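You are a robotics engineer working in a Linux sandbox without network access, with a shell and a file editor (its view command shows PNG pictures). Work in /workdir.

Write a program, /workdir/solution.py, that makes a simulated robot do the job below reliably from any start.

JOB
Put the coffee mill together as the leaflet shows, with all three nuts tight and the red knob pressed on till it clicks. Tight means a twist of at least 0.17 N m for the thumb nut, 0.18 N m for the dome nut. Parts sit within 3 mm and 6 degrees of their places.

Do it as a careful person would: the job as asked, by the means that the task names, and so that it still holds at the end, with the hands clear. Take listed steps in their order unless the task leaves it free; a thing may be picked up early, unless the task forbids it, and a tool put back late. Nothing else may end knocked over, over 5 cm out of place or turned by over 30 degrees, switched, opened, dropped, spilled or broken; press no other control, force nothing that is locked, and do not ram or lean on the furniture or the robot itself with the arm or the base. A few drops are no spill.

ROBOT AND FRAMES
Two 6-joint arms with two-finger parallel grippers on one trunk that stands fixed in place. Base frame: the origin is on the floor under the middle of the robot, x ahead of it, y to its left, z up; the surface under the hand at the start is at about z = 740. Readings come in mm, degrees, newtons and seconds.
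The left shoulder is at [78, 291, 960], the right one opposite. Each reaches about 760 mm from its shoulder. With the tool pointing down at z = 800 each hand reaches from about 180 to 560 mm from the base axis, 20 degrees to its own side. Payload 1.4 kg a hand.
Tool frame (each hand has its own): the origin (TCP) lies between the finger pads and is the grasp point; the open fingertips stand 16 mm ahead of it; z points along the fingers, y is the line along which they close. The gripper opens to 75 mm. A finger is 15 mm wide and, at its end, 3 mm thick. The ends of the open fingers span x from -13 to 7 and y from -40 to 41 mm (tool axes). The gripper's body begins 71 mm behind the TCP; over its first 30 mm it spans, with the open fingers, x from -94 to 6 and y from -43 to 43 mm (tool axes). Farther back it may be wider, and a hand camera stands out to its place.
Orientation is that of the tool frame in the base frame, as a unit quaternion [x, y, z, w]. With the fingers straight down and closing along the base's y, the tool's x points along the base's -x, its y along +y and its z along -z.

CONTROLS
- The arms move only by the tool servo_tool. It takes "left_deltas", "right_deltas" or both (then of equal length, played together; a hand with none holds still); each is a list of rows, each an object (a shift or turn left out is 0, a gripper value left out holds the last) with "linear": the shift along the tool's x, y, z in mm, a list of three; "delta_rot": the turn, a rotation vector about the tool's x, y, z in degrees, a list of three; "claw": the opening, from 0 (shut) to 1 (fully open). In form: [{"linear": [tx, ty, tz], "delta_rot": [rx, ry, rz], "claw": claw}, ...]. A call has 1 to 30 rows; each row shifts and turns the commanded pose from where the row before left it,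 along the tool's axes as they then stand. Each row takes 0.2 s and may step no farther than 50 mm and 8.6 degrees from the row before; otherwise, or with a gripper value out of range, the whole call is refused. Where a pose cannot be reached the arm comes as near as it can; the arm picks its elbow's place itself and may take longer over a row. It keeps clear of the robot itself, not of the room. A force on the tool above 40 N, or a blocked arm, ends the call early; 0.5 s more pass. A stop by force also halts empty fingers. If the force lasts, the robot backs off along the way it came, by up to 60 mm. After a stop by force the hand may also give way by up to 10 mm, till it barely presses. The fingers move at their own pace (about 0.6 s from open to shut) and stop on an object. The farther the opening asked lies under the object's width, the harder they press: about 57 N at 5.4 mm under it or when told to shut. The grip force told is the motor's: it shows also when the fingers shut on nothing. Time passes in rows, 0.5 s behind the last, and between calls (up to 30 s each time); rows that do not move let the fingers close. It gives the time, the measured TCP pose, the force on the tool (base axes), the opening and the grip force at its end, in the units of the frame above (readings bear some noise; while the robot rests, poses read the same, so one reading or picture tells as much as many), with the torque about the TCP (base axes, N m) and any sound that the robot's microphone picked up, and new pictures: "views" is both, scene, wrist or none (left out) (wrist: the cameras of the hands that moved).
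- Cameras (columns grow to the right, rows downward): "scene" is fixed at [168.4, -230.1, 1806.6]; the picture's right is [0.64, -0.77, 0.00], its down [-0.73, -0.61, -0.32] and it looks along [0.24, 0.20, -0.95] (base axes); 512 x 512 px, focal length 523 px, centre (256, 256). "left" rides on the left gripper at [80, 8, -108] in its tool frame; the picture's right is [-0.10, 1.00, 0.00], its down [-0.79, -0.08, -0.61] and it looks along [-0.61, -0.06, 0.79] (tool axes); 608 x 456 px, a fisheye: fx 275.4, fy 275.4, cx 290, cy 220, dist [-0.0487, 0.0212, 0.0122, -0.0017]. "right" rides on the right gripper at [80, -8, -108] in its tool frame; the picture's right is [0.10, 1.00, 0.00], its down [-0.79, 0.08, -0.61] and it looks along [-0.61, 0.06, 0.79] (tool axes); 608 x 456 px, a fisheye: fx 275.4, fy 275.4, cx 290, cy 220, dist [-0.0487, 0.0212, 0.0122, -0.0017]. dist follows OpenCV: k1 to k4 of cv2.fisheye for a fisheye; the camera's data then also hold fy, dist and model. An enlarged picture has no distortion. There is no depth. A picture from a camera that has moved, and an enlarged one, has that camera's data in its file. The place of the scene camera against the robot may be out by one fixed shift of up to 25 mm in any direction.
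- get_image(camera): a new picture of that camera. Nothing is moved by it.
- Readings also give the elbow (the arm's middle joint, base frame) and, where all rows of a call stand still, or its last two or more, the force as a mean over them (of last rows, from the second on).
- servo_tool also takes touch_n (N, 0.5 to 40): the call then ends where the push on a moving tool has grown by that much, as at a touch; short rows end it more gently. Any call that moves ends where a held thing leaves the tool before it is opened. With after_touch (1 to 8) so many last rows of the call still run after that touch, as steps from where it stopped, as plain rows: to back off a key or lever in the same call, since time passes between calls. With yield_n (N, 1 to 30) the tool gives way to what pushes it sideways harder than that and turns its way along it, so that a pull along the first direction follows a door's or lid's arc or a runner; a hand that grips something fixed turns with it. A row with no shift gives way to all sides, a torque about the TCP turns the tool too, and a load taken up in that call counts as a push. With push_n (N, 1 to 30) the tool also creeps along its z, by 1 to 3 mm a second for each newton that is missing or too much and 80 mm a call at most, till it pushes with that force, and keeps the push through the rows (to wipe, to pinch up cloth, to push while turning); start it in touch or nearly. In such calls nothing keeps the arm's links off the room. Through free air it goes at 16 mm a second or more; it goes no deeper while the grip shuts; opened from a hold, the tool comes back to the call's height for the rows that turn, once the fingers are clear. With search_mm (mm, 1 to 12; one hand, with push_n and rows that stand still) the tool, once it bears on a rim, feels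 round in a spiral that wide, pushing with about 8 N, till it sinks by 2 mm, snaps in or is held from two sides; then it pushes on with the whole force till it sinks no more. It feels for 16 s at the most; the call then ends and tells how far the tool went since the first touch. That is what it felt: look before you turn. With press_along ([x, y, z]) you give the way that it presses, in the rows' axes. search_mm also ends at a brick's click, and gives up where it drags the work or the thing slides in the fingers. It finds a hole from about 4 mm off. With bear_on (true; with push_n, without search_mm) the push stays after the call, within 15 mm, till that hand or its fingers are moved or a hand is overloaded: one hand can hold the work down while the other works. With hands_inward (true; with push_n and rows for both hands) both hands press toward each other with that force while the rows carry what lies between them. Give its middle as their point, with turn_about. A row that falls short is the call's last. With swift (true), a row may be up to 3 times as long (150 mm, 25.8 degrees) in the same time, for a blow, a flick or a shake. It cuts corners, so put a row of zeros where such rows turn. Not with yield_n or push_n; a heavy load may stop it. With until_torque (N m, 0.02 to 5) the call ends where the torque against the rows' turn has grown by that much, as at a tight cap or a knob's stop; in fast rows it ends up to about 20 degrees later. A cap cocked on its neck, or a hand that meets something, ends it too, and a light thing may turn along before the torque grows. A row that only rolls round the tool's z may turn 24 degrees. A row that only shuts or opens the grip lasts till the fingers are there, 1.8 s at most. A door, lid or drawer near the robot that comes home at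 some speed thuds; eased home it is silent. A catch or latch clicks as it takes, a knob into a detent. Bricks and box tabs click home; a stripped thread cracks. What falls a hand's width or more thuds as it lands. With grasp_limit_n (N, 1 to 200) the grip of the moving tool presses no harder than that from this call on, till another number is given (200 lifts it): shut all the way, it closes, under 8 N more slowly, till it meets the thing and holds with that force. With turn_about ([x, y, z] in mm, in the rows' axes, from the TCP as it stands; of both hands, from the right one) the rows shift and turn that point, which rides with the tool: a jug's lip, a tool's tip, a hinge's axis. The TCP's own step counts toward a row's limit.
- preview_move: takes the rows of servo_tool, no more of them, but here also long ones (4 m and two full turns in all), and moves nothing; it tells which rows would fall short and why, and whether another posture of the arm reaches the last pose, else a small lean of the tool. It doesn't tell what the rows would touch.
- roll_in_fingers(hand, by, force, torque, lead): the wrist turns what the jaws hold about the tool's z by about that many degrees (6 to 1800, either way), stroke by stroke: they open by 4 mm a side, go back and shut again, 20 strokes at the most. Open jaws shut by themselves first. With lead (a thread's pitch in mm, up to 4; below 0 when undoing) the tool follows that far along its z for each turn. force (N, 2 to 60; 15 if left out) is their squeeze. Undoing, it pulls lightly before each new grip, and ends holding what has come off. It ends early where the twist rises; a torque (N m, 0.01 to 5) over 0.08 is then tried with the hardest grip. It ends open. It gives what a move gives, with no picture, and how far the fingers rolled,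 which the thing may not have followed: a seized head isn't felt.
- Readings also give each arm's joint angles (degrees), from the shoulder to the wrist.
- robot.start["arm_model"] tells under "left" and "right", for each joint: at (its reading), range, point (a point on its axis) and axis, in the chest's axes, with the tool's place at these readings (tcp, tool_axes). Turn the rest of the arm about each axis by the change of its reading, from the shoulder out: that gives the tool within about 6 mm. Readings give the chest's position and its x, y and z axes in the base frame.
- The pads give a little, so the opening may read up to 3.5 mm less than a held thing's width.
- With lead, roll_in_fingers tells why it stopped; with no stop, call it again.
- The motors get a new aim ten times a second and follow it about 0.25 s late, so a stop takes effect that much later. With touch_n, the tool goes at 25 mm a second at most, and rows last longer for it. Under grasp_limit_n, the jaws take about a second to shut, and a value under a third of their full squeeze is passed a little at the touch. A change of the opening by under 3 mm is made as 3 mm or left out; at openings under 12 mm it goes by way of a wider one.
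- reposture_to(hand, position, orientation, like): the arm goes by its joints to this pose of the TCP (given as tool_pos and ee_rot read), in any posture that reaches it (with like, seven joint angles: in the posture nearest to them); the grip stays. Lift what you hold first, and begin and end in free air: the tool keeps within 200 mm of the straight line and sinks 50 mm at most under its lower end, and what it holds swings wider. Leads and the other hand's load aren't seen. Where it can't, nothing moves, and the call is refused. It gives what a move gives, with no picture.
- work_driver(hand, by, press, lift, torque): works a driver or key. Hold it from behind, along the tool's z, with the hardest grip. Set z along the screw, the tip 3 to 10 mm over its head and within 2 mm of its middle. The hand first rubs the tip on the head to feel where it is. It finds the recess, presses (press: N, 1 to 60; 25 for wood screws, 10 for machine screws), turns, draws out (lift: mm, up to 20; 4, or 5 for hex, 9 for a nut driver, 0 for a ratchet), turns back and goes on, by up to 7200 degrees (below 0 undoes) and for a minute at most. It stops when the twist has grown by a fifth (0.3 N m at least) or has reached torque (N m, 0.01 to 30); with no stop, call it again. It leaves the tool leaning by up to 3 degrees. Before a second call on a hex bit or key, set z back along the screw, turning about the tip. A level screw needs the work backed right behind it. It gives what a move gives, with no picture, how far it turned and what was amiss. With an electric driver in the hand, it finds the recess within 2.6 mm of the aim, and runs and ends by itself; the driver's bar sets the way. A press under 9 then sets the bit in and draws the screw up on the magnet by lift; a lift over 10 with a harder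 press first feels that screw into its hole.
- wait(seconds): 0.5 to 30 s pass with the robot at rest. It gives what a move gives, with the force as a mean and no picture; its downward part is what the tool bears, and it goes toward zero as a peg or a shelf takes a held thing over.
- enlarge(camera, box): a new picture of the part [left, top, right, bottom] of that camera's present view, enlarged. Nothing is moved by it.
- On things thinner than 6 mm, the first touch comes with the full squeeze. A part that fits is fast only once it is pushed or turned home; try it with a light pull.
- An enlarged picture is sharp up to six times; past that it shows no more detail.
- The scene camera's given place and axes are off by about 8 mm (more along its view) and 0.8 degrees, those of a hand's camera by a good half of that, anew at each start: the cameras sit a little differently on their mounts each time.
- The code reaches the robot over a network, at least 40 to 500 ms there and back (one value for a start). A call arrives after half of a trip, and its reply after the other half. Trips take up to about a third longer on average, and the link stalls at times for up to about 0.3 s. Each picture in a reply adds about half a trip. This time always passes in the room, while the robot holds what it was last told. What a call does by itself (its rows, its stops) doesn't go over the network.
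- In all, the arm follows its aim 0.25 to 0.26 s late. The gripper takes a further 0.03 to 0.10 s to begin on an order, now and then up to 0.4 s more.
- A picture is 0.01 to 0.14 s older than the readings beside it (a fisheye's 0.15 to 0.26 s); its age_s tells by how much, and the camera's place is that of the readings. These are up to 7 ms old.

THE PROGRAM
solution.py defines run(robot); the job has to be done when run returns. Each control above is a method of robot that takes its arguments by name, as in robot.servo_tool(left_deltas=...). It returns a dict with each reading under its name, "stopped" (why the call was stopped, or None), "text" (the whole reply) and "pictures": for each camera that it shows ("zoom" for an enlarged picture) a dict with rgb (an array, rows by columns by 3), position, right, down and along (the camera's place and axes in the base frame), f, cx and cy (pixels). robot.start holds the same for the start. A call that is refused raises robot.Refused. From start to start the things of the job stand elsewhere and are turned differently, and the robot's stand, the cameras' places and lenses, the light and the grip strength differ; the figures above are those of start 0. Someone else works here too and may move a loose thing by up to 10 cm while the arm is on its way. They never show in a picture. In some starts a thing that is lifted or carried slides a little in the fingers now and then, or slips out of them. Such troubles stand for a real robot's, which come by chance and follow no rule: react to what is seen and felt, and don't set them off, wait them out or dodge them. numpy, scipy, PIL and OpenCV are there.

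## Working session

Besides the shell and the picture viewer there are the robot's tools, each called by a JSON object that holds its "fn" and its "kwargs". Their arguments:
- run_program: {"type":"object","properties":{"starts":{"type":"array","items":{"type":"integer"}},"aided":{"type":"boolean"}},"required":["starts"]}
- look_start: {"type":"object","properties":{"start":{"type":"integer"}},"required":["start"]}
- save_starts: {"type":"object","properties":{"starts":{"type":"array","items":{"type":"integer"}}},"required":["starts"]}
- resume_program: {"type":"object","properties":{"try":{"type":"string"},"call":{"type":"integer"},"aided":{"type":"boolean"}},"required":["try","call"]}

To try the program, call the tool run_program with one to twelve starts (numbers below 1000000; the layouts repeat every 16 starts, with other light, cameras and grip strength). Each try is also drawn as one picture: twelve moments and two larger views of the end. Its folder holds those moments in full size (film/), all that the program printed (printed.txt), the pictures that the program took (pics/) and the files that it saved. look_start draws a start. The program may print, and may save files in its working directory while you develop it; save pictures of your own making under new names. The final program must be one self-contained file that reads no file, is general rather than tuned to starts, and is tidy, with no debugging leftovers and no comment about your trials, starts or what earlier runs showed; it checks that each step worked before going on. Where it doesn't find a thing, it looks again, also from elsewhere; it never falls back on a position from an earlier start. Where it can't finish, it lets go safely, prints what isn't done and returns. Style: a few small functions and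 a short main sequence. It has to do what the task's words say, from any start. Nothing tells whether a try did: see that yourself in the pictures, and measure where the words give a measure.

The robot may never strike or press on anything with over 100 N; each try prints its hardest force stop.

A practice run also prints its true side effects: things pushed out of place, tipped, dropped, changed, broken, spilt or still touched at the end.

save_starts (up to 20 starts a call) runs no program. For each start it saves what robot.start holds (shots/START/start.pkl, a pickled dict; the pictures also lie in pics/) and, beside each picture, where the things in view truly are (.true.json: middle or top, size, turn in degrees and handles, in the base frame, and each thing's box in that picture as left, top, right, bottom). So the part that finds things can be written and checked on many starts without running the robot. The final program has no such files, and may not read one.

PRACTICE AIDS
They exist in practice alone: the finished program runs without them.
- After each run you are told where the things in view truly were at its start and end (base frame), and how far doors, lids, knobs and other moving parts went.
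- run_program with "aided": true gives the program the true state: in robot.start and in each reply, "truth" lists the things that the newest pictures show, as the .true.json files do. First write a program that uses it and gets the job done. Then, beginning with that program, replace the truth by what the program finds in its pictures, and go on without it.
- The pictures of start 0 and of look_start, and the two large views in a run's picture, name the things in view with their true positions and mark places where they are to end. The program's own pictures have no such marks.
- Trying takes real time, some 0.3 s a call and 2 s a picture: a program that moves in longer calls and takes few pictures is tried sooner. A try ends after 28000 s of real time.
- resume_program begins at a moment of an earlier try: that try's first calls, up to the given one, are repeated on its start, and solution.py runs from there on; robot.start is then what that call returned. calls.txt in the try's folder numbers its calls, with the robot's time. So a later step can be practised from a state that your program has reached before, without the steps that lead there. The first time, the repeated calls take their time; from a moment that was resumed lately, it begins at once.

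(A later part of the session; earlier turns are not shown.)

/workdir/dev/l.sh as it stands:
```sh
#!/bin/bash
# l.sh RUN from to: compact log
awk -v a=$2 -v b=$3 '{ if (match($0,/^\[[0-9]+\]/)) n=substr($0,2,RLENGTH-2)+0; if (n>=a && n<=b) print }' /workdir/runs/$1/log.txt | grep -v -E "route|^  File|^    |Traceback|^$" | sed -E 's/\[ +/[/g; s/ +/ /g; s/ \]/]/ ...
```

```bash
cd /workdir/dev; W=140 ./l.sh 038_start42 700 760; echo ...; W=200 ./l.sh 038_start42 855 1030
```

```text
[702] shut dome nut 24.2 [-0.08 0.33 -0.93 -0.29 -0.1 0.27]
[704] refit dome nut #224 0.82 d[1 0.7 -0.2 -0.1 0.1 -0] at [591.4 -237.2 753.6] lean 0.8
[707] refit dome nut #225 0.88 d[-0 0.1 0.4 -0 0.2 -0] at [254.7 48 768.7] lean 0.7
[722] locate dome nut #226 0.21 d[-8 -11.8 0 0 0 0] at [261 32 740] lean 0.0
Held up: the dome nut is not where it was.
[722] !! the dome nut is not where it was <assemble screw_dome_nut __init__ __init__ fetch carry set_down locate>
[731] case case #227 0.88 d[-3.1 -3.1 0 -0.1 -0.3 0.6] at [371 139.2 740] lean 0.3
[750] inspected dome nut #228 0.73 d[-0 0 -0 0 -0 -0] at [283.2 61.3 740.3] lean 0.1 [282.5 65 740]
[752] inspected dome nut #229 0.94 d[0 -0 -0 0 0 0] at [281.3 62.7 740.9] lean 0.3 [283.39 61.34 740]
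[752] dome nut 0.94 [281.51 62.64 749.75] 0.26
[754] refit mill #230 0.81 d[0.3 2.2 1.1 -0.2 0.4 -0.4] at [372.2 137.5 741.1] lean 0.3
[754] base crank #231 0.80 d[-0.3 9.1 0.1 -0.7 0.2 12.6] at [372.9 136.2 913.7] lean 6.1 [0.43 0.58 0.54 -0.23 5.8 12.66] 78.26875407400459
[754] steadying (np.float64(0.958449318417413), np.float64(78.26875407400459)) 78.27
[754] fetch dome nut left 0.0 (np.float64(0.88), np.float64(0.94))
[760] locate dome nut #232 0.92 d[1.1 3.1 -0.4 0 -0 0] at [282.4 65.8 740.5] lean 0.3
...
[857] refit mill #267 0.86 d[2.6 2.2 -0.1 0 -0.1 -0.5] at [369.9 135.4 740.1] lean 0.3
[857] base crank #268 0.83 d[0.6 -0.2 0.3 0 0 -0.8] at [370.4 134.8 912.1] lean 0.3 [0.62 0.04 0.01 0 0.02 -0.77] -0.7711888169179792
[857] crank -0.77 0.77
[857] fetch knob right 48.0 (np.float64(0.52), np.float64(0.49))
[863] locate knob #269 0.95 d[1.1 -0.3 2 -0.1 2.4 0.5] at [503.9 -238.6 750.2] lean 77.8
Held up: the right arm was held up: stopped in row 3 (right hand): the force on the tool passed its limit at 40 N (the readings are from after the stop); the commanded pose is now the measured one.
[875] !! the right arm was held up: stopped in row 3 (right hand): the force on the tool passed its limit at 40 N (the readings are from after the stop); the commanded pose is now the measured one <as
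[884] case case #270 0.93 d[-4 -2.6 0.2 -0.6 0.1 0.5] at [372 140.1 740.2] lean 0.6
[886] refit mill #271 0.88 d[1.9 1.3 -0 0 0.3 -0] at [371.3 138.2 740.2] lean 0.7
[886] base crank #272 0.83 d[-0.8 -0 -0.1 -0 -0 0.1] at [371.1 136.3 912.1] lean 0.7 [-0.18 -0.06 -0.06 -0 -0 0.14] -0.6325120814105614
[886] crank -0.63 0.63
[886] carry knob right 42.0 35.81 [455 -237.5 740] 0.0
[891] locate knob #273 0.91 d[0.8 0.8 0.7 0.1 -1.7 -0.4] at [503.5 -240 751.1] lean 77.9
[897] locate knob #274 0.95 d[-0.2 -0.8 -0.9 -0 2.4 0.5] at [504.1 -239 750.2] lean 77.9
[902] shut knob 26.2 [-0.04 -0.14 0.02 0.7 0.81 0.33]
[904] refit knob #275 0.94 d[-0.1 0.7 0.4 0 0 -0] at [507 -238.2 772] lean 78.1
[907] refit knob #276 0.93 d[0 -0 -0.2 0 0 0] at [447.5 -235.3 753.6] lean 1.6
[920] locate knob #277 0.99 d[3.3 -2.5 5.5 -0 -0 -0] at [451.2 -235.9 745.5] lean 0.0
[920] fetch knob right 16.0 (np.float64(0.84), np.float64(0.83))
[924] locate knob #278 0.71 d[2 -0.5 -0.8 0.2 0.1 -0] at [449.1 -235.9 744.7] lean 0.2
[929] locate knob #279 0.69 d[1 1.3 -1.4 -0.2 0.1 0.6] at [448.4 -237.4 743.3] lean 0.2
[937] shut knob 26.0 [0.23 0.04 0.77 0.81 0.08 -0.45]
[939] slipped knob #280 0.69 d[-1 0.8 -1 1.3 -1.9 9.6] at [450.1 -238.1 763.1] lean 1.9
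[939] refit knob #281 0.70 d[-0.2 0.3 -0.1 0.2 -0 -0] at [449.7 -237.3 764] lean 0.6
[941] refit mill #282 0.75 d[-2.4 4.6 0.3 0.2 -0.3 -0.6] at [375.5 135 740.4] lean 0.4
[941] base crank #283 0.90 d[0.3 -0.1 -0.1 0 0 0.1] at [375.2 134.1 912.3] lean 0.4 [0.15 -0.27 -0.16 0.01 0.01 0.11] -0.5214556518217613
[941] refit knob #284 0.91 d[-0.1 0 -0.4 1.1 0.4 -0] at [299 96.1 944] lean 1.3
[941] miss [-1.99 -3.72 23.73 0.96 0.44 0.44]
[947] refit mill #285 0.84 d[1.8 -3.7 -0.3 0.2 -0.1 0.4] at [372.1 137.1 740.1] lean 0.1
[947] base crank #286 0.88 d[0.9 0.4 -0.4 -0 0.1 0.3] at [371.2 136.4 911.6] lean 0.2 [0.99 -0.15 -0.54 0.01 0.06 0.34] -0.17703152309551062
[947] refit knob #287 0.90 d[0.3 -0.1 0.3 0.5 -0.7 -0] at [303.1 94.5 942.4] lean 1.3
[947] miss [2.87 2.99 22.79 1.14 -0.59 0.69]
[952] refit mill #288 0.84 d[-0.6 -0.1 0.5 -0.1 0.1 0] at [372.7 137.6 740.6] lean 0.3
[952] base crank #289 0.90 d[-0.3 -0.2 0.3 -0 -0 -0] at [371.8 136.7 912.3] lean 0.3 [0.74 -0.3 -0.3 0 0.05 -0.03] -0.20316434182679263
[952] refit knob #290 0.91 d[-0.1 0 -0.1 0.1 -0.3 -0] at [299.6 96.5 938.7] lean 0.3
[952] miss [0.27 -0.48 18.52 -0.04 -0.56 -3.59]
[953] lower 10.4 [0.39 -1.03 7.83 -0.07 -0.38 0.11]
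[954] lower 1 [1.09 -2.45 2.03 -0.12 -0.18 0.07]
[958] refit mill #291 0.85 d[0.9 -0.8 -0.2 -0.1 -0.1 0.1] at [371.3 137.9 740.4] lean 0.3
[958] base crank #292 0.71 d[-0.6 -0 0.2 -0 -0 -0.4] at [371.5 137.1 912.3] lean 0.3 [0.1 -0.04 -0.12 -0 0 -0.41] -0.6157800059872829
[958] mounted knob #293 0.91 d[-0.3 -0.2 0.2 2.1 1 -0.4] at [297.4 96.2 922.4] lean 2.3 [0.97 -2.47 1.98 2.05 0.79 0.06]
[963] refit mill #294 0.89 d[0.5 -0.8 -0.3 0.1 -0.3 0] at [370.2 138 740.1] lean 0.3
[963] base crank #295 0.57 d[-0.2 -0.5 0.1 0 0 -0.9] at [371.3 137.9 912.1] lean 0.3 [-0.13 0.11 -0.02 0 0.01 -0.93] -1.5473583782871203
[963] mounted knob #296 0.39 d[-0.5 3 -2 -2.3 -0.7 -0] at [298.8 99 920.7] lean 0.6 [0.65 -0.13 0.09 -0.27 0.09 0.06]
Held up: the knob is not on the mill.
[963] !! the knob is not on the mill <assemble mount_knob press_knob approach locate see>
[970] case case #297 0.96 d[-0.4 1 -0.1 -0.3 -0.1 -0.3] at [370.9 137.6 739.9] lean 0.3
[972] refit mill #298 0.87 d[1.3 -0.7 1.6 0 0.1 0] at [369.6 137.5 741.5] lean 0.2
[972] base crank #299 0.64 d[0.1 -0.6 -0.3 -0 0 -0.4] at [369.8 137.1 913.2] lean 0.2 [0.01 -0.2 -0.28 -0.01 0.01 -0.44] -1.9870889848575786
[972] mounted knob #300 0.96 d[-1.2 0.3 -0.6 -0.4 -1.2 0] at [294.6 99.1 922.9] lean 1.6 [0.13 -2.3 1.45 1.61 -0.39 0.06]
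[976] refit mill #301 0.86 d[-1 0.8 -1.2 0 -0.1 -0] at [370.7 137.3 740.3] lean 0.2
[976] base crank #302 0.67 d[-0 0.6 0.2 0 -0 0.7] at [371.2 136.9 912.3] lean 0.2 [-0.01 -0.08 -0.08 -0 0 0.7] -1.2883031886910579
[976] mounted knob #303 0.82 d[1.2 0.7 -2.2 -1.7 1.4 -0] at [296.8 97.4 919.8] lean 1.2 [0.86 -2.07 -0.74 -0.11 1.02 0.06]
[979] refit mill #304 0.84 d[0.3 0.3 -0.5 0.1 -0 0] at [370.6 136.8 739.8] lean 0.2
[979] base crank #305 0.67 d[0.1 0.1 -0.1 -0 -0 -0] at [371 136.5 911.7] lean 0.2 [0.05 0.02 -0.16 -0 0 -0.03] -1.3205823814876265
[979] mounted knob #306 0.79 d[-0.5 -0.5 1.2 0.8 -0.1 0] at [296.4 97.4 920.5] lean 1.2 [0.39 -2.28 0.48 0.65 0.94 0.06]
[982] press 6 [0.69 -3.69 0.1 -0.46 -0.3 -0.34] [-1.3, 1.5, 4.2] 0
[983] press 10 [0.17 -4.41 -1.05 -0.85 0.13 -0.04] [-0.2, 0.0, 8.5] 0
[984] press 14 [-0.41 -4.73 -1.44 -0.99 0.34 -0.15] [-0.2, 0.2, 11.3] 0
[985] press 18 [-1.49 -6.03 -2.5 -1.28 0.48 -0.28] [-1.3, -1.1, 15.4] 0
[986] SOUND snap
[986] press 22 [-2.21 -6.62 -3.37 -1.44 0.7 -0.28] [-0.6, -0.5, 20.7] 1
[989] refit mill #307 0.87 d[-1.9 -1.7 1.6 0 0.2 0.3] at [371.6 139.2 741.5] lean 0.1
[989] base crank #308 0.60 d[-0.1 -2.4 0.1 -0 0 -3.4] at [371.6 138.8 913.4] lean 0.1 [0.03 0.01 -0.05 -0.01 0.01 -3.37] -4.6857931889727595
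[989] mounted knob #309 0.36 d[-0.7 2.1 -1.1 -0.4 -0.9 0] at [296.8 104.5 921] lean 0.3 [0 -0.3 -0.56 0.28 -0.01 0.06]
Held up: the knob is not on the mill.
[989] !! the knob is not on the mill <assemble mount_knob watch see>
[996] case case #310 0.95 d[1.3 1.7 0.2 -0.3 0.1 -0.3] at [371.2 137.3 740.2] lean 0.3
[998] refit mill #311 0.85 d[1.3 -0.6 1.1 0.3 -0.1 0] at [369.9 136.9 741.3] lean 0.0
[998] base crank #312 0.65 d[-0 0.1 -0.1 -0 0 0.2] at [369.8 136.9 913.2] lean 0.0 [0.01 0.01 -0.1 -0.01 0.01 0.17] -4.513689595460994
[998] mounted knob #313 0.96 d[-0.2 -0 -0.3 0.9 -1.1 0] at [293.4 101.9 921.5] lean 1.6 [0.57 -2.01 0.17 1.55 -0.14 0.06]
[1000] refit mill #314 0.88 d[-1.8 -0.5 0.6 -0.1 -0.1 0.1] at [371.1 138.2 741.9] lean 0.1
[1000] base crank #315 0.64 d[0.1 -0.2 -0 0 0 -0.3] at [371.3 138 913.8] lean 0.1 [0.08 -0.01 -0.1 -0.01 0.01 -0.29] -4.8034296307122855
[1000] mounted knob #316 0.36 d[-0.8 2.5 -0.4 -1.4 0.1 0] at [296.6 104.5 921.9] lean 0.1 [-0.24 0.09 -0.2 0.12 -0.04 0.06]
Held up: the knob is not on the mill.
[1000] !! the knob is not on the mill <assemble mount_knob watch see>
[1007] case case #317 0.96 d[0.3 1 0.2 -0.4 0.1 -0.1] at [371.2 137.6 740.2] lean 0.4
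[1009] refit mill #318 0.84 d[1.2 -0.2 1.3 0.4 0.1 -0.1] at [370.3 136.9 741.5] lean 0.2
[1009] base crank #319 0.64 d[-0.1 0.2 0 0 -0 0.3] at [369.9 136.6 913.4] lean 0.2 [-0.02 0.01 -0.09 -0.01 0 0.29] -4.509573412389851
[1009] mounted knob #320 0.96 d[-0 -0.1 0.1 0.1 -0 -0] at [293.2 101.8 921.6] lean 1.8 [0.54 -2.11 0.24 1.65 -0.16 0.06]
[1011] refit mill #321 0.87 d[-0.9 -0.7 0.2 0.1 0.1 0.2] at [370.9 137.9 741.7] lean 0.2
[1011] base crank #322 0.63 d[0 0 0 0 0 0] at [370.2 137.6 913.6] lean 0.2 [0.03 0.03 -0.07 -0.01 0.01 0.03] -4.481118190313591
[1011] mounted knob #323 0.96 d[-0.3 -0.1 0.5 0.1 -0.1 0] at [293.5 102.8 922.2] lean 2.0 [0.24 -2.22 0.72 1.71 -0.23 0.06]
== checkpoint 12 1011
== done knob clock None
[1013] refit mill #324 0.86 d[1.1 1.8 -1.1 -0.2 -0.4 -0.3] at [370.2 135.8 740.6] lean 0.2
[1013] base crank #325 0.75 d[1.6 0.3 -0.1 0 0 0.2] at [369.5 134.7 912.5] lean 0.2 [1.6 0.18 -0.11 -0 0.02 0.23] -4.246150285876773
[1013] crank -4.25 4.25
[1017] refit mill #326 0.84 d[-1.4 -0.6 -0.8 0.1 0.2 0.1] at [371.5 137 739.7] lean 0.1
[1017] base crank #327 0.66 d[-0.9 1.3 -0.4 0 -0 1.9] at [370.7 136.3 911.2] lean 0.1 [0.75 0.11 -0.51 0 0.02 1.87] -2.38097230990689
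[1029] refit mill #328 0.87 d[0.2 0.2 0.8 -0.1 -0.2 0.2] at [371.1 136.7 740.6] lean 0.3
[1029] base crank #329 0.77 d[0.8 -2.4 0.3 -0 0 -3] at [370.4 135.8 912.4] lean 0.3 [1.59 -0.14 -0.17 -0 0.02 -2.96] -2.963798134131289
[1029] crank -2.96 2.96
```

```bash
cd /workdir/dev; ./v.sh 4 0.8 038_start42 226 269 295 296 300 309 325 329; W=200 ./l.sh 038_start42 1029 1100; awk '$1>=707 && $1<=723' ../runs/038_start42/joints.txt | awk '{printf "%d %s q", $1,$3; for(i=4;i<=9;i++) printf " %.1f",$i; printf " | o"; for(i=10;i<=15;i++) printf " %.1f",$i-$(i-6); printf " | F %.1f %.1f %.1f w %.1f\n",$16,$17,$18,$22}'; awk '$1>=860 && $1<=876' ../runs/038_start42/joints.txt | awk '{printf "%d %s q", $1,$3; for(i=4;i<=9;i++) printf " %.1f",$i; printf " | o"; for(i=10;i<=15;i++) printf " %.1f",$i-$(i-6); printf " | F %.1f %.1f %.1f w %.1f\n",$16,$17,$18,$22}'; sed -n 200,290p ../src/b_vision.py
```

```text
[1029] refit mill #328 0.87 d[0.2 0.2 0.8 -0.1 -0.2 0.2] at [371.1 136.7 740.6] lean 0.3
[1029] base crank #329 0.77 d[0.8 -2.4 0.3 -0 0 -3] at [370.4 135.8 912.4] lean 0.3 [1.59 -0.14 -0.17 -0 0.02 -2.96] -2.963798134131289
[1029] crank -2.96 2.96
[1033] refit mill #330 0.86 d[-0.5 -0.6 -1.1 -0.1 0.3 0.1] at [371.4 137.7 739.5] lean 0.3
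[1033] base crank #331 0.84 d[0 0.5 -0.7 -0 0.1 0.8] at [370.2 136.2 910.7] lean 0.4 [1.59 -0.1 -0.84 -0.01 0.1 0.77] -2.1889022842835835
[1043] refit mill #332 0.88 d[0 0.2 0.9 0.1 -0.2 -0.1] at [371.3 137.4 740.4] lean 0.2
[1043] base crank #333 0.79 d[-0.1 -1 0.8 0 -0.1 -1.3] at [370.5 136.3 912.2] lean 0.2 [1.5 -0.1 -0.15 -0 0.02 -1.32] -1.3211495029306157
[1043] crank -1.32 1.32
[1047] refit mill #334 0.86 d[0.2 -0.2 -0.6 -0.2 0.2 0.2] at [371.2 137.7 739.8] lean 0.4
[1047] base crank #335 0.84 d[-0.2 0.2 -0.8 -0 0.1 0.5] at [370.2 136.1 910.9] lean 0.4 [1.3 -0.2 -0.9 -0 0.09 0.51] -0.8094908927401466
[1056] refit mill #336 0.89 d[0.3 -0.2 0.7 -0 -0.3 -0.1] at [370.6 137.6 740.5] lean 0.4
[1056] base crank #337 0.78 d[0.1 -0.9 0.9 0 -0.1 -1.4] at [370.3 136.1 912.5] lean 0.4 [1.42 -0.04 -0.05 -0 0.01 -1.39] -1.3932008963928608
[1056] crank -1.39 1.39
[1060] refit mill #338 0.86 d[-0.4 0.4 -0.7 0 0.3 0] at [371.5 137.6 739.8] lean 0.4
[1060] base crank #339 0.84 d[-0.1 0.2 -0.9 0 0.1 0.6] at [370.4 136 910.9] lean 0.4 [1.34 -0.23 -0.9 -0 0.08 0.6] -0.7946069653116536
[1070] refit mill #340 0.88 d[0.4 0.1 0.5 0.2 -0.3 0.1] at [371 136.9 740.3] lean 0.3
[1070] base crank #341 0.78 d[0.1 -0.8 0.9 -0 -0.1 -1.3] at [370.4 135.9 912.3] lean 0.3 [1.45 -0.02 -0.05 -0 0.01 -1.34] -1.342094170381485
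[1070] crank -1.34 1.34
[1074] refit mill #342 0.86 d[-0.3 0.3 -0.7 -0 0.3 -0] at [371.7 137.1 739.6] lean 0.3
[1074] base crank #343 0.83 d[-0 0.2 -0.9 -0 0.1 0.5] at [370.5 135.8 910.8] lean 0.3 [1.39 -0.21 -0.87 -0 0.09 0.54] -0.8001055858145324
[1083] refit mill #344 0.88 d[-0.1 -0.8 0.6 -0.1 -0.1 0] at [371.2 137.8 740.3] lean 0.4
[1083] base crank #345 0.79 d[0.1 -0.8 0.8 0 -0.1 -1.1] at [370.3 136.3 912.1] lean 0.4 [1.54 -0.19 -0.17 -0 0.01 -1.12] -1.124678734207333
[1083] crank -1.12 1.12
[1085] refit mill #346 0.88 d[0.5 -0.3 1.3 0.6 0.2 -0.3] at [371.1 137.3 741.5] lean 0.2
[1085] mounted drawer #347 0.83 d[-0.2 0.2 -0.2 -0 -0 -0.1] at [340.6 191.5 753.1] lean 0.3 [0.41 -0.2 -0.25 -0.2 0.15 -0.08]
The mill is together.
['The mill is together.\n'] cpu 408
708 -1.000 q 48.0 40.2 103.9 28.2 15.0 -94.3 | o 0.2 1.7 0.5 2.3 0.1 0.0 | F -1.1 -2.5 3.1 w 24.2
709 -1.000 q 48.0 40.2 103.9 28.3 15.0 -94.5 | o 0.1 1.7 0.5 2.2 0.1 0.1 | F -2.1 -4.3 3.3 w 24.2
710 -1.000 q 48.0 40.1 104.1 28.0 15.0 -95.2 | o 0.1 1.4 0.8 2.3 -0.1 0.1 | F 0.1 -0.4 2.0 w 24.2
711 -1.000 q 48.0 40.2 104.3 27.5 14.9 -95.2 | o 0.0 1.5 0.7 2.8 -0.1 0.1 | F -0.4 0.1 2.6 w 24.2
712 -1.000 q 48.1 40.1 104.9 26.5 15.0 -95.6 | o 0.3 1.5 0.4 3.8 -0.2 0.1 | F -1.4 -1.4 1.9 w 24.2
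713 -1.000 q 48.2 40.1 104.9 26.3 14.9 -95.9 | o 0.3 1.6 0.5 4.0 0.0 0.3 | F 0.2 -1.9 2.7 w 24.2
714 -1.000 q 48.1 40.1 105.3 25.6 14.9 -95.9 | o 0.2 1.6 0.4 4.6 -0.1 0.1 | F -0.5 -0.7 2.9 w 24.2
715 -1.000 q 48.1 40.1 105.2 25.8 14.9 -95.9 | o 0.2 1.7 0.6 4.6 -0.1 0.1 | F 0.2 -0.5 1.9 w 24.2
716 -1.000 q 48.1 40.1 105.2 25.8 14.9 -95.8 | o 0.1 1.8 0.6 4.6 -0.1 0.1 | F -2.4 -1.7 2.8 w 24.2
717 -1.000 q 48.1 40.1 105.2 26.1 14.9 -95.8 | o 0.1 1.8 0.7 4.3 -0.2 0.1 | F -0.6 -1.3 3.8 w 24.2
718 -1.000 q 47.7 41.4 103.1 26.3 14.9 -94.5 | o 0.5 2.1 1.9 3.6 0.1 0.3 | F 2.7 1.8 4.7 w 24.2
719 -1.000 q 47.6 41.2 103.3 25.0 14.8 -94.4 | o 0.3 0.9 0.1 1.8 -0.0 0.0 | F 0.3 -0.3 1.9 w 24.2
720 -1.000 q 47.5 41.0 103.4 26.2 14.9 -94.4 | o 0.3 1.1 0.0 0.6 -0.1 -0.0 | F -1.7 -3.9 0.6 w 37.8
721 -1.000 q 47.6 36.2 101.2 34.2 14.8 -94.4 | o 0.1 0.3 0.6 -0.4 -0.0 0.2 | F 2.5 1.2 1.1 w 38.2
723 1.000 q 20.0 -5.3 94.6 80.3 -0.1 0.1 | o -0.0 0.2 0.0 -0.1 0.1 -0.1 | F 0.2 0.6 0.5 w 42.4
860 -1.000 q 11.4 25.0 136.5 -28.3 -8.4 -7.6 | o 0.1 -0.7 -1.0 0.6 -0.0 -0.1 | F 0.7 -0.7 3.9 w 42.1
861 -1.000 q 11.4 24.9 136.3 -28.3 -8.4 -7.6 | o 0.1 -0.6 -0.8 0.6 0.0 -0.1 | F -2.8 -1.0 -2.2 w 42.1
862 -1.000 q 11.3 24.9 136.1 -28.2 -8.4 -7.6 | o 0.2 -0.6 -0.6 0.5 0.0 -0.1 | F 1.1 -0.3 0.1 w 42.1
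864 -1.000 q 10.3 23.3 135.5 -28.4 -5.2 -5.8 | o -0.0 0.6 0.6 0.3 -0.2 0.2 | F 2.2 -0.3 1.1 w 42.1
865 -1.000 q 10.5 23.3 135.5 -27.5 -6.6 -5.7 | o -0.1 0.6 0.3 -0.1 0.2 0.0 | F -0.6 0.2 1.7 w 42.1
866 -1.000 q 10.5 31.2 138.3 -36.8 -5.7 -5.6 | o -0.1 0.9 -1.4 -0.4 0.3 -0.1 | F -8.8 -1.3 6.6 w 42.1
867 -1.000 q 10.3 31.2 138.0 -36.2 -5.6 -5.6 | o 0.0 0.9 -1.1 -1.0 0.2 -0.0 | F -9.2 -1.2 7.6 w 42.1
868 -1.000 q 10.4 31.2 137.8 -35.9 -6.0 -5.7 | o 0.0 0.9 -0.9 -1.3 -0.1 0.2 | F -8.2 -1.0 8.6 w 42.1
869 -1.000 q 10.6 31.2 137.7 -35.7 -5.9 -5.3 | o -0.0 0.9 -0.9 -1.6 -0.2 -0.0 | F -7.7 -2.4 8.9 w 42.1
870 -1.000 q 10.5 31.2 137.7 -35.7 -5.7 -5.3 | o 0.2 0.9 -1.0 -1.7 -0.2 -0.2 | F -8.5 -0.9 7.6 w 42.1
871 -1.000 q 10.6 31.2 137.5 -35.4 -5.9 -5.2 | o -0.0 0.9 -0.9 -2.2 0.1 -0.0 | F -7.7 -1.7 8.9 w 42.0
872 -1.000 q 10.6 31.2 137.5 -35.3 -5.9 -5.3 | o 0.1 0.9 -0.9 -2.3 -0.3 -0.6 | F -7.4 -2.2 9.0 w 42.1
873 -1.000 q 10.6 31.2 137.5 -35.3 -6.0 -5.6 | o 0.1 0.9 -0.9 -2.3 -0.3 -0.4 | F -8.8 -2.7 9.5 w 42.0
874 -1.000 q 10.6 32.1 136.3 -35.8 -5.8 -5.4 | o 0.1 0.0 0.3 -1.9 -0.3 -0.3 | F 3.7 -0.4 -1.7 w 42.1
875 -1.000 q 10.6 32.1 136.4 -36.0 -5.8 -5.4 | o 0.0 -0.0 -0.1 0.3 0.0 -0.0 | F -0.2 -0.8 1.0 w 42.1
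876 1.000 q 20.1 -5.3 94.6 80.3 -0.3 0.1 | o -0.1 0.1 -0.0 -0.1 0.3 -0.1 | F 0.7 0.6 -0.6 w 42.3
            xx, yy, xy = (gx * gx).sum(2), (gy * gy).sum(2), (gx * gy).sum(2)
            self.grains[scale] = cv2.GaussianBlur(np.dstack([xx - yy, 2 * xy]) / (xx + yy + 3e-3)[..., None], (0, 0), 0.8)
        return self.grains[scale]

    def detail(self, place):
        """Pixels per mm at a place."""
        return self.f / norm(place - self.camera[:3, 3])

    def sweep(self, shape, pose, reach, slack=1.0, others=()):
        """Slides the outline over the picture by up to reach mm; gives the best score and pose."""
        middle = apply(pose, shape.middle())
        sight = middle - self.camera[:3, 3]
        _, pixels, normals = self.edges(shape, pose, others)
        scale = max(1, round(slack * self.detail(middle)))
        cells = int(reach * self.detail(middle) / scale) + 1
        size = 2 * cells + 1
        grain, votes = np.pad(self.grain(scale), ((cells, cells + 1),) * 2 + ((0, 0),)), np.zeros((size, size))
        for (x, y), (nx, ny) in zip(((pixels + 0.5) / scale).astype(int), normals.astype(np.float32)):
            votes += grain[y:y + size, x:x + size] @ np.array([nx * nx - ny * ny, 2 * nx * ny])
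        slide = (np.array(np.unravel_index(votes.argmax(), votes.shape))[::-1] - cells) * scale
        moved = frame(self.ray(self.project(middle) + slide) * norm(sight) - sight) @ pose
        return votes.max() / max(len(pixels), 30), moved


def within(shifts, turns, axes=np.eye(4)):
    """The information matrix of a pose that is known to so many mm and degrees along these axes."""
    both = np.kron(np.eye(2), axes[:3, :3])
    return both @ np.diag(np.r_[np.ones(3) * shifts, np.ones(3) * turns] ** -2.0) @ both.T


def hinged(shape, pivot, holds):
    """The information matrix about a shape's middle, from one about a pivot."""
    away = frame(pivot - shape.middle())
    rates = slopes(lambda x: untwist(inv(away) @ twist(x) @ away), np.zeros(6))
    return rates.T @ holds @ rates


def fit(views, shape, pose, holds, slack=1.0, others=()):
    """Draws a shape's edges onto those of the pictures.

    holds: how well the pose is known before, about the shape's middle and in its axes.
    slack: by how many mm the edges may be off at first.
    Gives the pose, the share of edges that were found and the information matrix.
    """
    middle, prior = frame(shape.middle()), pose
    views = [view.shrunk(round(2 * shape.rough * view.detail(pose[:3, 3])) / 2) for view in views]
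    widest = np.clip(1.3 * slack * views[0].detail(apply(pose, shape.middle())), 2, 20)
    for width in [*np.geomspace(widest, 1.5, int(np.log(widest) * 2.5) + 1), 1.5]:
        rows, misses, weights = [], [], []
        for view in views:
            points, pixels, normals = view.edges(shape, pose, others)
            if len(points):
                miss, weight = view.match(pixels, normals, width)
                points = points - middle[:3, 3]
                rows.append(slopes(lambda x: (view.project(apply(pose @ middle @ twist(x), points)) * normals).sum(1),
                                   np.zeros(6), 0.01))
                misses.append(miss)
                weights.append(weight)
        if not rows:
            return pose, 0.0, holds
        rows, miss, weight = np.vstack(rows), np.concatenate(misses), np.concatenate(weights)
        away, step = untwist(inv(prior @ middle) @ pose @ middle), np.zeros(6)
        for _ in range(6):
            trust = weight / (1 + ((miss - rows @ step) / (0.5 * width)) ** 2) ** 2 / (4 + width ** 2)
            information = rows.T @ (rows * trust[:, None]) + holds
            step = np.linalg.solve(information, rows.T @ (trust * miss) - holds @ away)
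        pose = pose @ middle @ twist(step) @ inv(middle)
    found = weight * np.exp(-0.5 * ((miss - rows @ step) / 1.5) ** 2)
    return pose, found.sum() / max(len(found), 15), information


def best(fits):
    """The pose of the fit that found the most edges, and their share."""
    return max(fits, key=lambda fitted: fitted[1])[:2]


def likeliest(view, shape, guesses, count, others, slack=1.5):
    """The guesses whose outlines lie best on the picture as they are."""
    return sorted(guesses, key=lambda guess: -view.sweep(shape, guess, 0, slack, others)[0])[:count]


def seek(view, shape, guesses, reach, holds, others=(), tries=1, slack=1.0):
    """Sweeps each guess over the picture and fits the most promising ones."""
    swept = sorted((view.sweep(shape, guess, reach, slack, others) for guess in guesses), key=lambda s: -s[0])
    return best(fit([view], shape, pose, holds, 1.5 * slack, others) for _, pose in swept[:tries])


def refit(view, shape, pose, holds, reach, others):
    """Fits a shape near where it should be; gives its pose and the share of its edges that were found."""
    guesses = [view.sweep(shape, pose, reach, 0.8, others)[1], pose]
    return best(fit([view], shape, guess, holds, 1.2, others) for guess in guesses)
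```

View /workdir/dev/m.png

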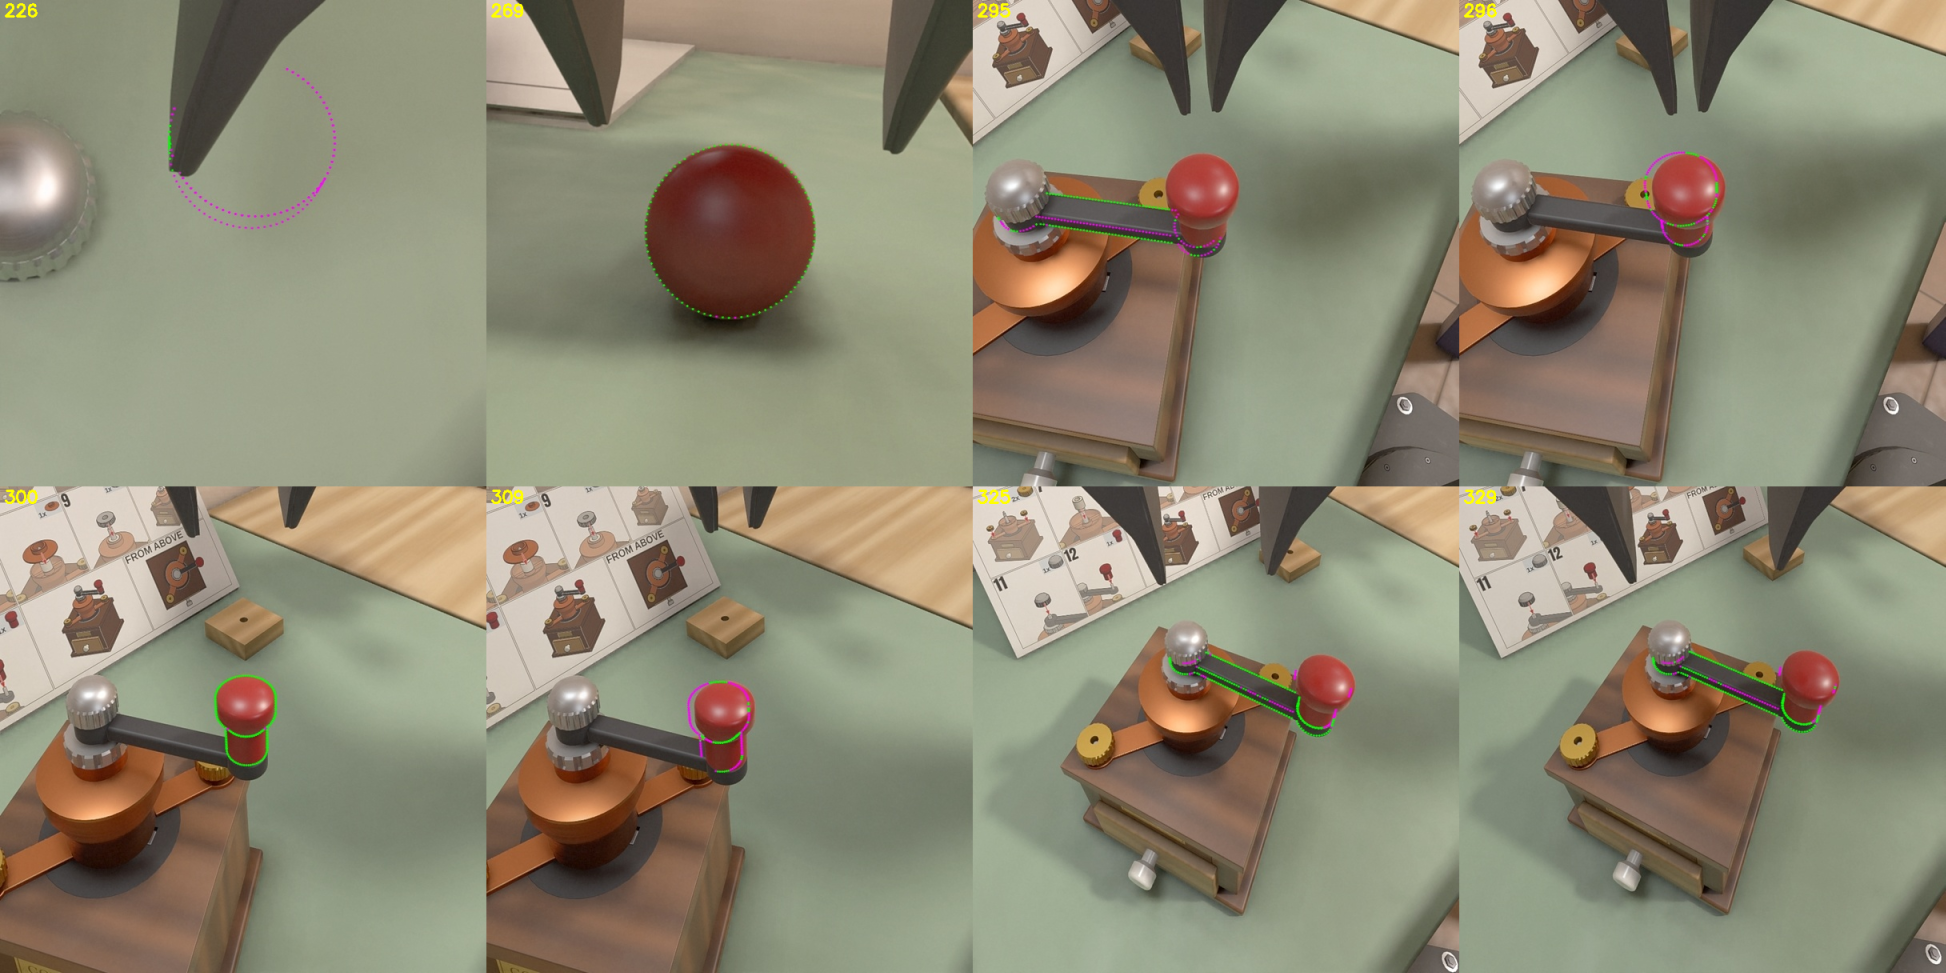

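```bash
cd /workdir/dev; W=130 ./l.sh 038_start33 255 335 | grep -v "refit mill"; echo ...; W=130 ./l.sh 038_start44 265 345 | grep -v "refit mill"
```

```text
[255] refit ring burr #52 0.84 d[-0.3 0.9 -0.2 0.3 -0.1 0.1] at [536.7 233.5 753.7] lean 1.2
[257] refit ring burr #54 0.92 d[-0.1 -0.1 0.4 0.4 -0.7 -0] at [283.6 42.7 946.3] lean 1.4
[257] miss [0.1 0.67 116.42 0.58 -1.15 0.1]
[267] refit ring burr #56 0.91 d[0.1 0.1 -0.5 0 -0.1 -0.2] at [283.6 42.2 843.4] lean 0.4
[267] miss [-0.8 0.73 12.86 0.03 -0.51 0.1]
[271] refit ring burr #58 0.90 d[-0.1 0 0.1 0.1 0.2 0.1] at [284.1 41.5 843.2] lean 0.6
[271] miss [-0.03 -0.02 13.06 -0.1 -0.28 0.68]
[272] lower 3 [0.93 -1.04 9.5 -0.31 -0.53 -0.14]
[273] lower 3 [1.11 -1.28 9.52 -0.39 -0.6 -0.18]
[274] lower 3 [1.1 -1.57 9.47 -0.29 -0.22 -0.28]
[275] lower 3 [1.81 -1.22 9.4 -0.3 -0.68 -0.26]
[280] refit ring burr #60 0.90 d[-0.1 0.1 0.3 0.7 -0.1 0.1] at [283.8 41.9 843.5] lean 1.2
[280] miss [0.75 0.39 13.51 0.71 -0.17 0.15]
[281] lower 3 [2.01 -2.73 10.3 -0.94 -0.28 -0.14]
[282] lower 3 [2.9 -1.8 9.75 -0.59 -0.44 0.1]
[283] lower 3 [3.72 -1.31 9.8 -0.36 -0.59 0.15]
[284] lower 3 [4.1 -2.22 10.14 -0.59 -0.6 0.13]
[289] refit ring burr #62 0.91 d[0 0 0.1 0.4 -0.3 0] at [283.6 41.6 843.2] lean 0.6
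[289] miss [-0.21 0.34 13.14 -0 -0.4 -0.37]
[290] lower 3 [2.16 -1.45 10.02 -0.41 -0.75 -0.26]
[291] lower 3 [2.09 -1.42 9.91 -0.37 -0.67 -0.16]
[292] lower 3 [1.97 -1.48 9.97 -0.33 -0.51 -0.27]
[293] lower 3 [2.05 -1.49 10.25 -0.28 -0.41 -0.19]
Held up: the ring burr does not go in.
[293] !! the ring burr does not go in <assemble <lambda> mount enter>
[297] carry ring burr left 14.27 17.5 [310 195 740] 0.0
[300] refit ring burr #63 0.88 d[0.3 0.2 -0.3 0.1 -0.2 -0] at [314.9 193 763.2] lean 1.4
[307] locate ring burr #64 0.77 d[1.2 3.1 -0.5 -0.1 0.2 0.7] at [313.1 194 739.5] lean 0.2
[309] case case #65 0.92 d[0.6 0.7 -0.8 0.1 0.2 0.5] at [283.1 43 739.2] lean 0.3
[309] fetch ring burr left 16.0 (np.float64(0.84), np.float64(0.5))
[313] locate ring burr #66 0.77 d[1.1 0 -0.2 0.3 -0.4 0.2] at [313.3 192.9 739.3] lean 0.2
[316] locate ring burr #67 0.79 d[-1.1 0.4 0.6 -0.5 -0.2 -0.3] at [313.5 194 739.9] lean 0.4
[320] shut ring burr 39.9 [0.19 0.09 0.29 -0.38 -0.13 -0.48]
[322] refit ring burr #68 0.85 d[-0.1 0.2 0.3 -0.5 0.2 -0.4] at [313.9 193.8 758.9] lean 0.6
[324] refit ring burr #70 0.89 d[-0.3 -0.1 0.6 0.2 -0.7 -0.2] at [282.9 39.6 940.8] lean 2.0
[324] miss [0.15 3.88 111.12 1.24 -1.3 0.68]
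[329] refit ring burr #72 0.89 d[0 0 -0.3 0.3 0.3 0.1] at [282.6 44 842.3] lean 0.7
[329] miss [1.33 -0.53 12.55 0.58 0.29 -0.11]
[334] refit ring burr #74 0.88 d[-0 -0.1 0.1 -0.2 0 -0.2] at [283.6 43.1 842.9] lean 0.4
[334] miss [-0.41 -0.26 12.89 0.45 0.87 -0.38]
[335] lower 3 [1.08 0.98 0.8 0.14 -0.2 -0.16]
...
[265] lower 3 [-3.65 -0.42 9.78 0.11 1.13 0.14]
[269] refit ring burr #64 0.86 d[-0.1 -0.1 0.3 -0.4 0.4 0.1] at [282.2 38.9 844.8] lean 1.2
[269] miss [1.72 1.8 14.5 -0.7 -0.01 -0.82]
[276] refit ring burr #66 0.87 d[0.1 0.2 -0.3 0.6 -0.1 0.4] at [280.6 40.3 842.3] lean 0.8
[276] miss [-0.17 -1.31 12.24 -0.22 -0.05 0.54]
[283] refit ring burr #68 0.86 d[0 -0.2 0.1 -0.5 -0 -0.5] at [281.9 40.2 844.3] lean 1.3
[283] miss [-0.39 1.05 14.03 -0.1 -0.62 -1.44]
[284] lower 3 [-3.1 1.47 10.54 0.53 0.67 0.1]
[285] lower 3 [-3.11 1.22 10.61 0.42 0.72 0.07]
[286] lower 3 [-3 1.02 9.83 0.51 0.83 -0.02]
[287] lower 3 [-2.95 0.86 9.7 0.61 0.94 0.07]
[292] refit ring burr #70 0.89 d[-0.2 0 0.3 -0.1 0.5 0.2] at [280.5 40 843.1] lean 0.8
[292] miss [1.04 -0.58 12.16 -0.09 0.05 0.2]
[296] refit ring burr #72 0.86 d[0.2 -0 -0.2 -0.1 -0.2 -0.3] at [281 40.6 844.8] lean 1.1
[296] miss [-0.51 -0.3 14.13 -0.35 -0.09 -1.33]
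[297] lower 3 [-2.17 1.84 10.86 0.36 0.57 -0.17]
[298] lower 3 [-2.32 1.77 10.62 0.44 0.64 -0.02]
[299] lower 3 [-2.18 1.61 10.25 0.52 0.69 -0.12]
[300] lower 3 [-2.66 1.45 10.07 0.46 0.81 -0.1]
Held up: the ring burr does not go in.
[300] !! the ring burr does not go in <assemble <lambda> mount enter>
[304] carry ring burr right 16.44 16.78 [302.5 -120 740] 0.0
[306] refit ring burr #73 0.87 d[0.2 0.3 -1.2 -0.7 -0.3 -0.6] at [305.6 -117.2 763.1] lean 0.7
[312] locate ring burr #74 0.79 d[0.7 2 -0.6 -0.7 -0.3 0.4] at [304.1 -118.8 739.4] lean 0.7
[314] case case #75 0.90 d[-1.6 -1.8 -0.3 0.3 -0 -0.3] at [281.3 38.1 739.7] lean 0.3
[314] fetch ring burr right 24.0 (np.float64(0.76), np.float64(0.47))
[319] locate ring burr #76 0.78 d[2 0.9 0.7 -0.2 -0.3 -0.2] at [306.3 -119.1 740.1] lean 1.0
[322] locate ring burr #77 0.77 d[0.2 1 -0 0.2 0.5 0.7] at [306.9 -118.3 740] lean 0.7
[325] shut ring burr 39.9 [0.04 -0.17 0.03 0.5 0.31 -0.36]
[327] slipped ring burr #78 0.71 d[-0.7 1.4 -0.8 0.6 -0 0.3] at [306.8 -116.3 760.8] lean 0.2
[327] refit ring burr #79 0.71 d[0.1 0.7 -0.1 0.8 -0.4 -0.1] at [307.2 -117.4 761.5] lean 0.6
[330] refit ring burr #81 0.90 d[-0.7 0.6 -0.5 0.5 0.1 0.3] at [282.4 40.3 943] lean 0.7
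[330] miss [-1.6 -0.31 112.5 0.04 0.73 0.24]
[343] refit ring burr #83 0.84 d[0.2 -0.1 0.1 -0.3 0.1 0.2] at [283.1 38.1 843.6] lean 0.2
[343] miss [0.57 0.78 13.43 0.08 -0.08 -0.63]
```

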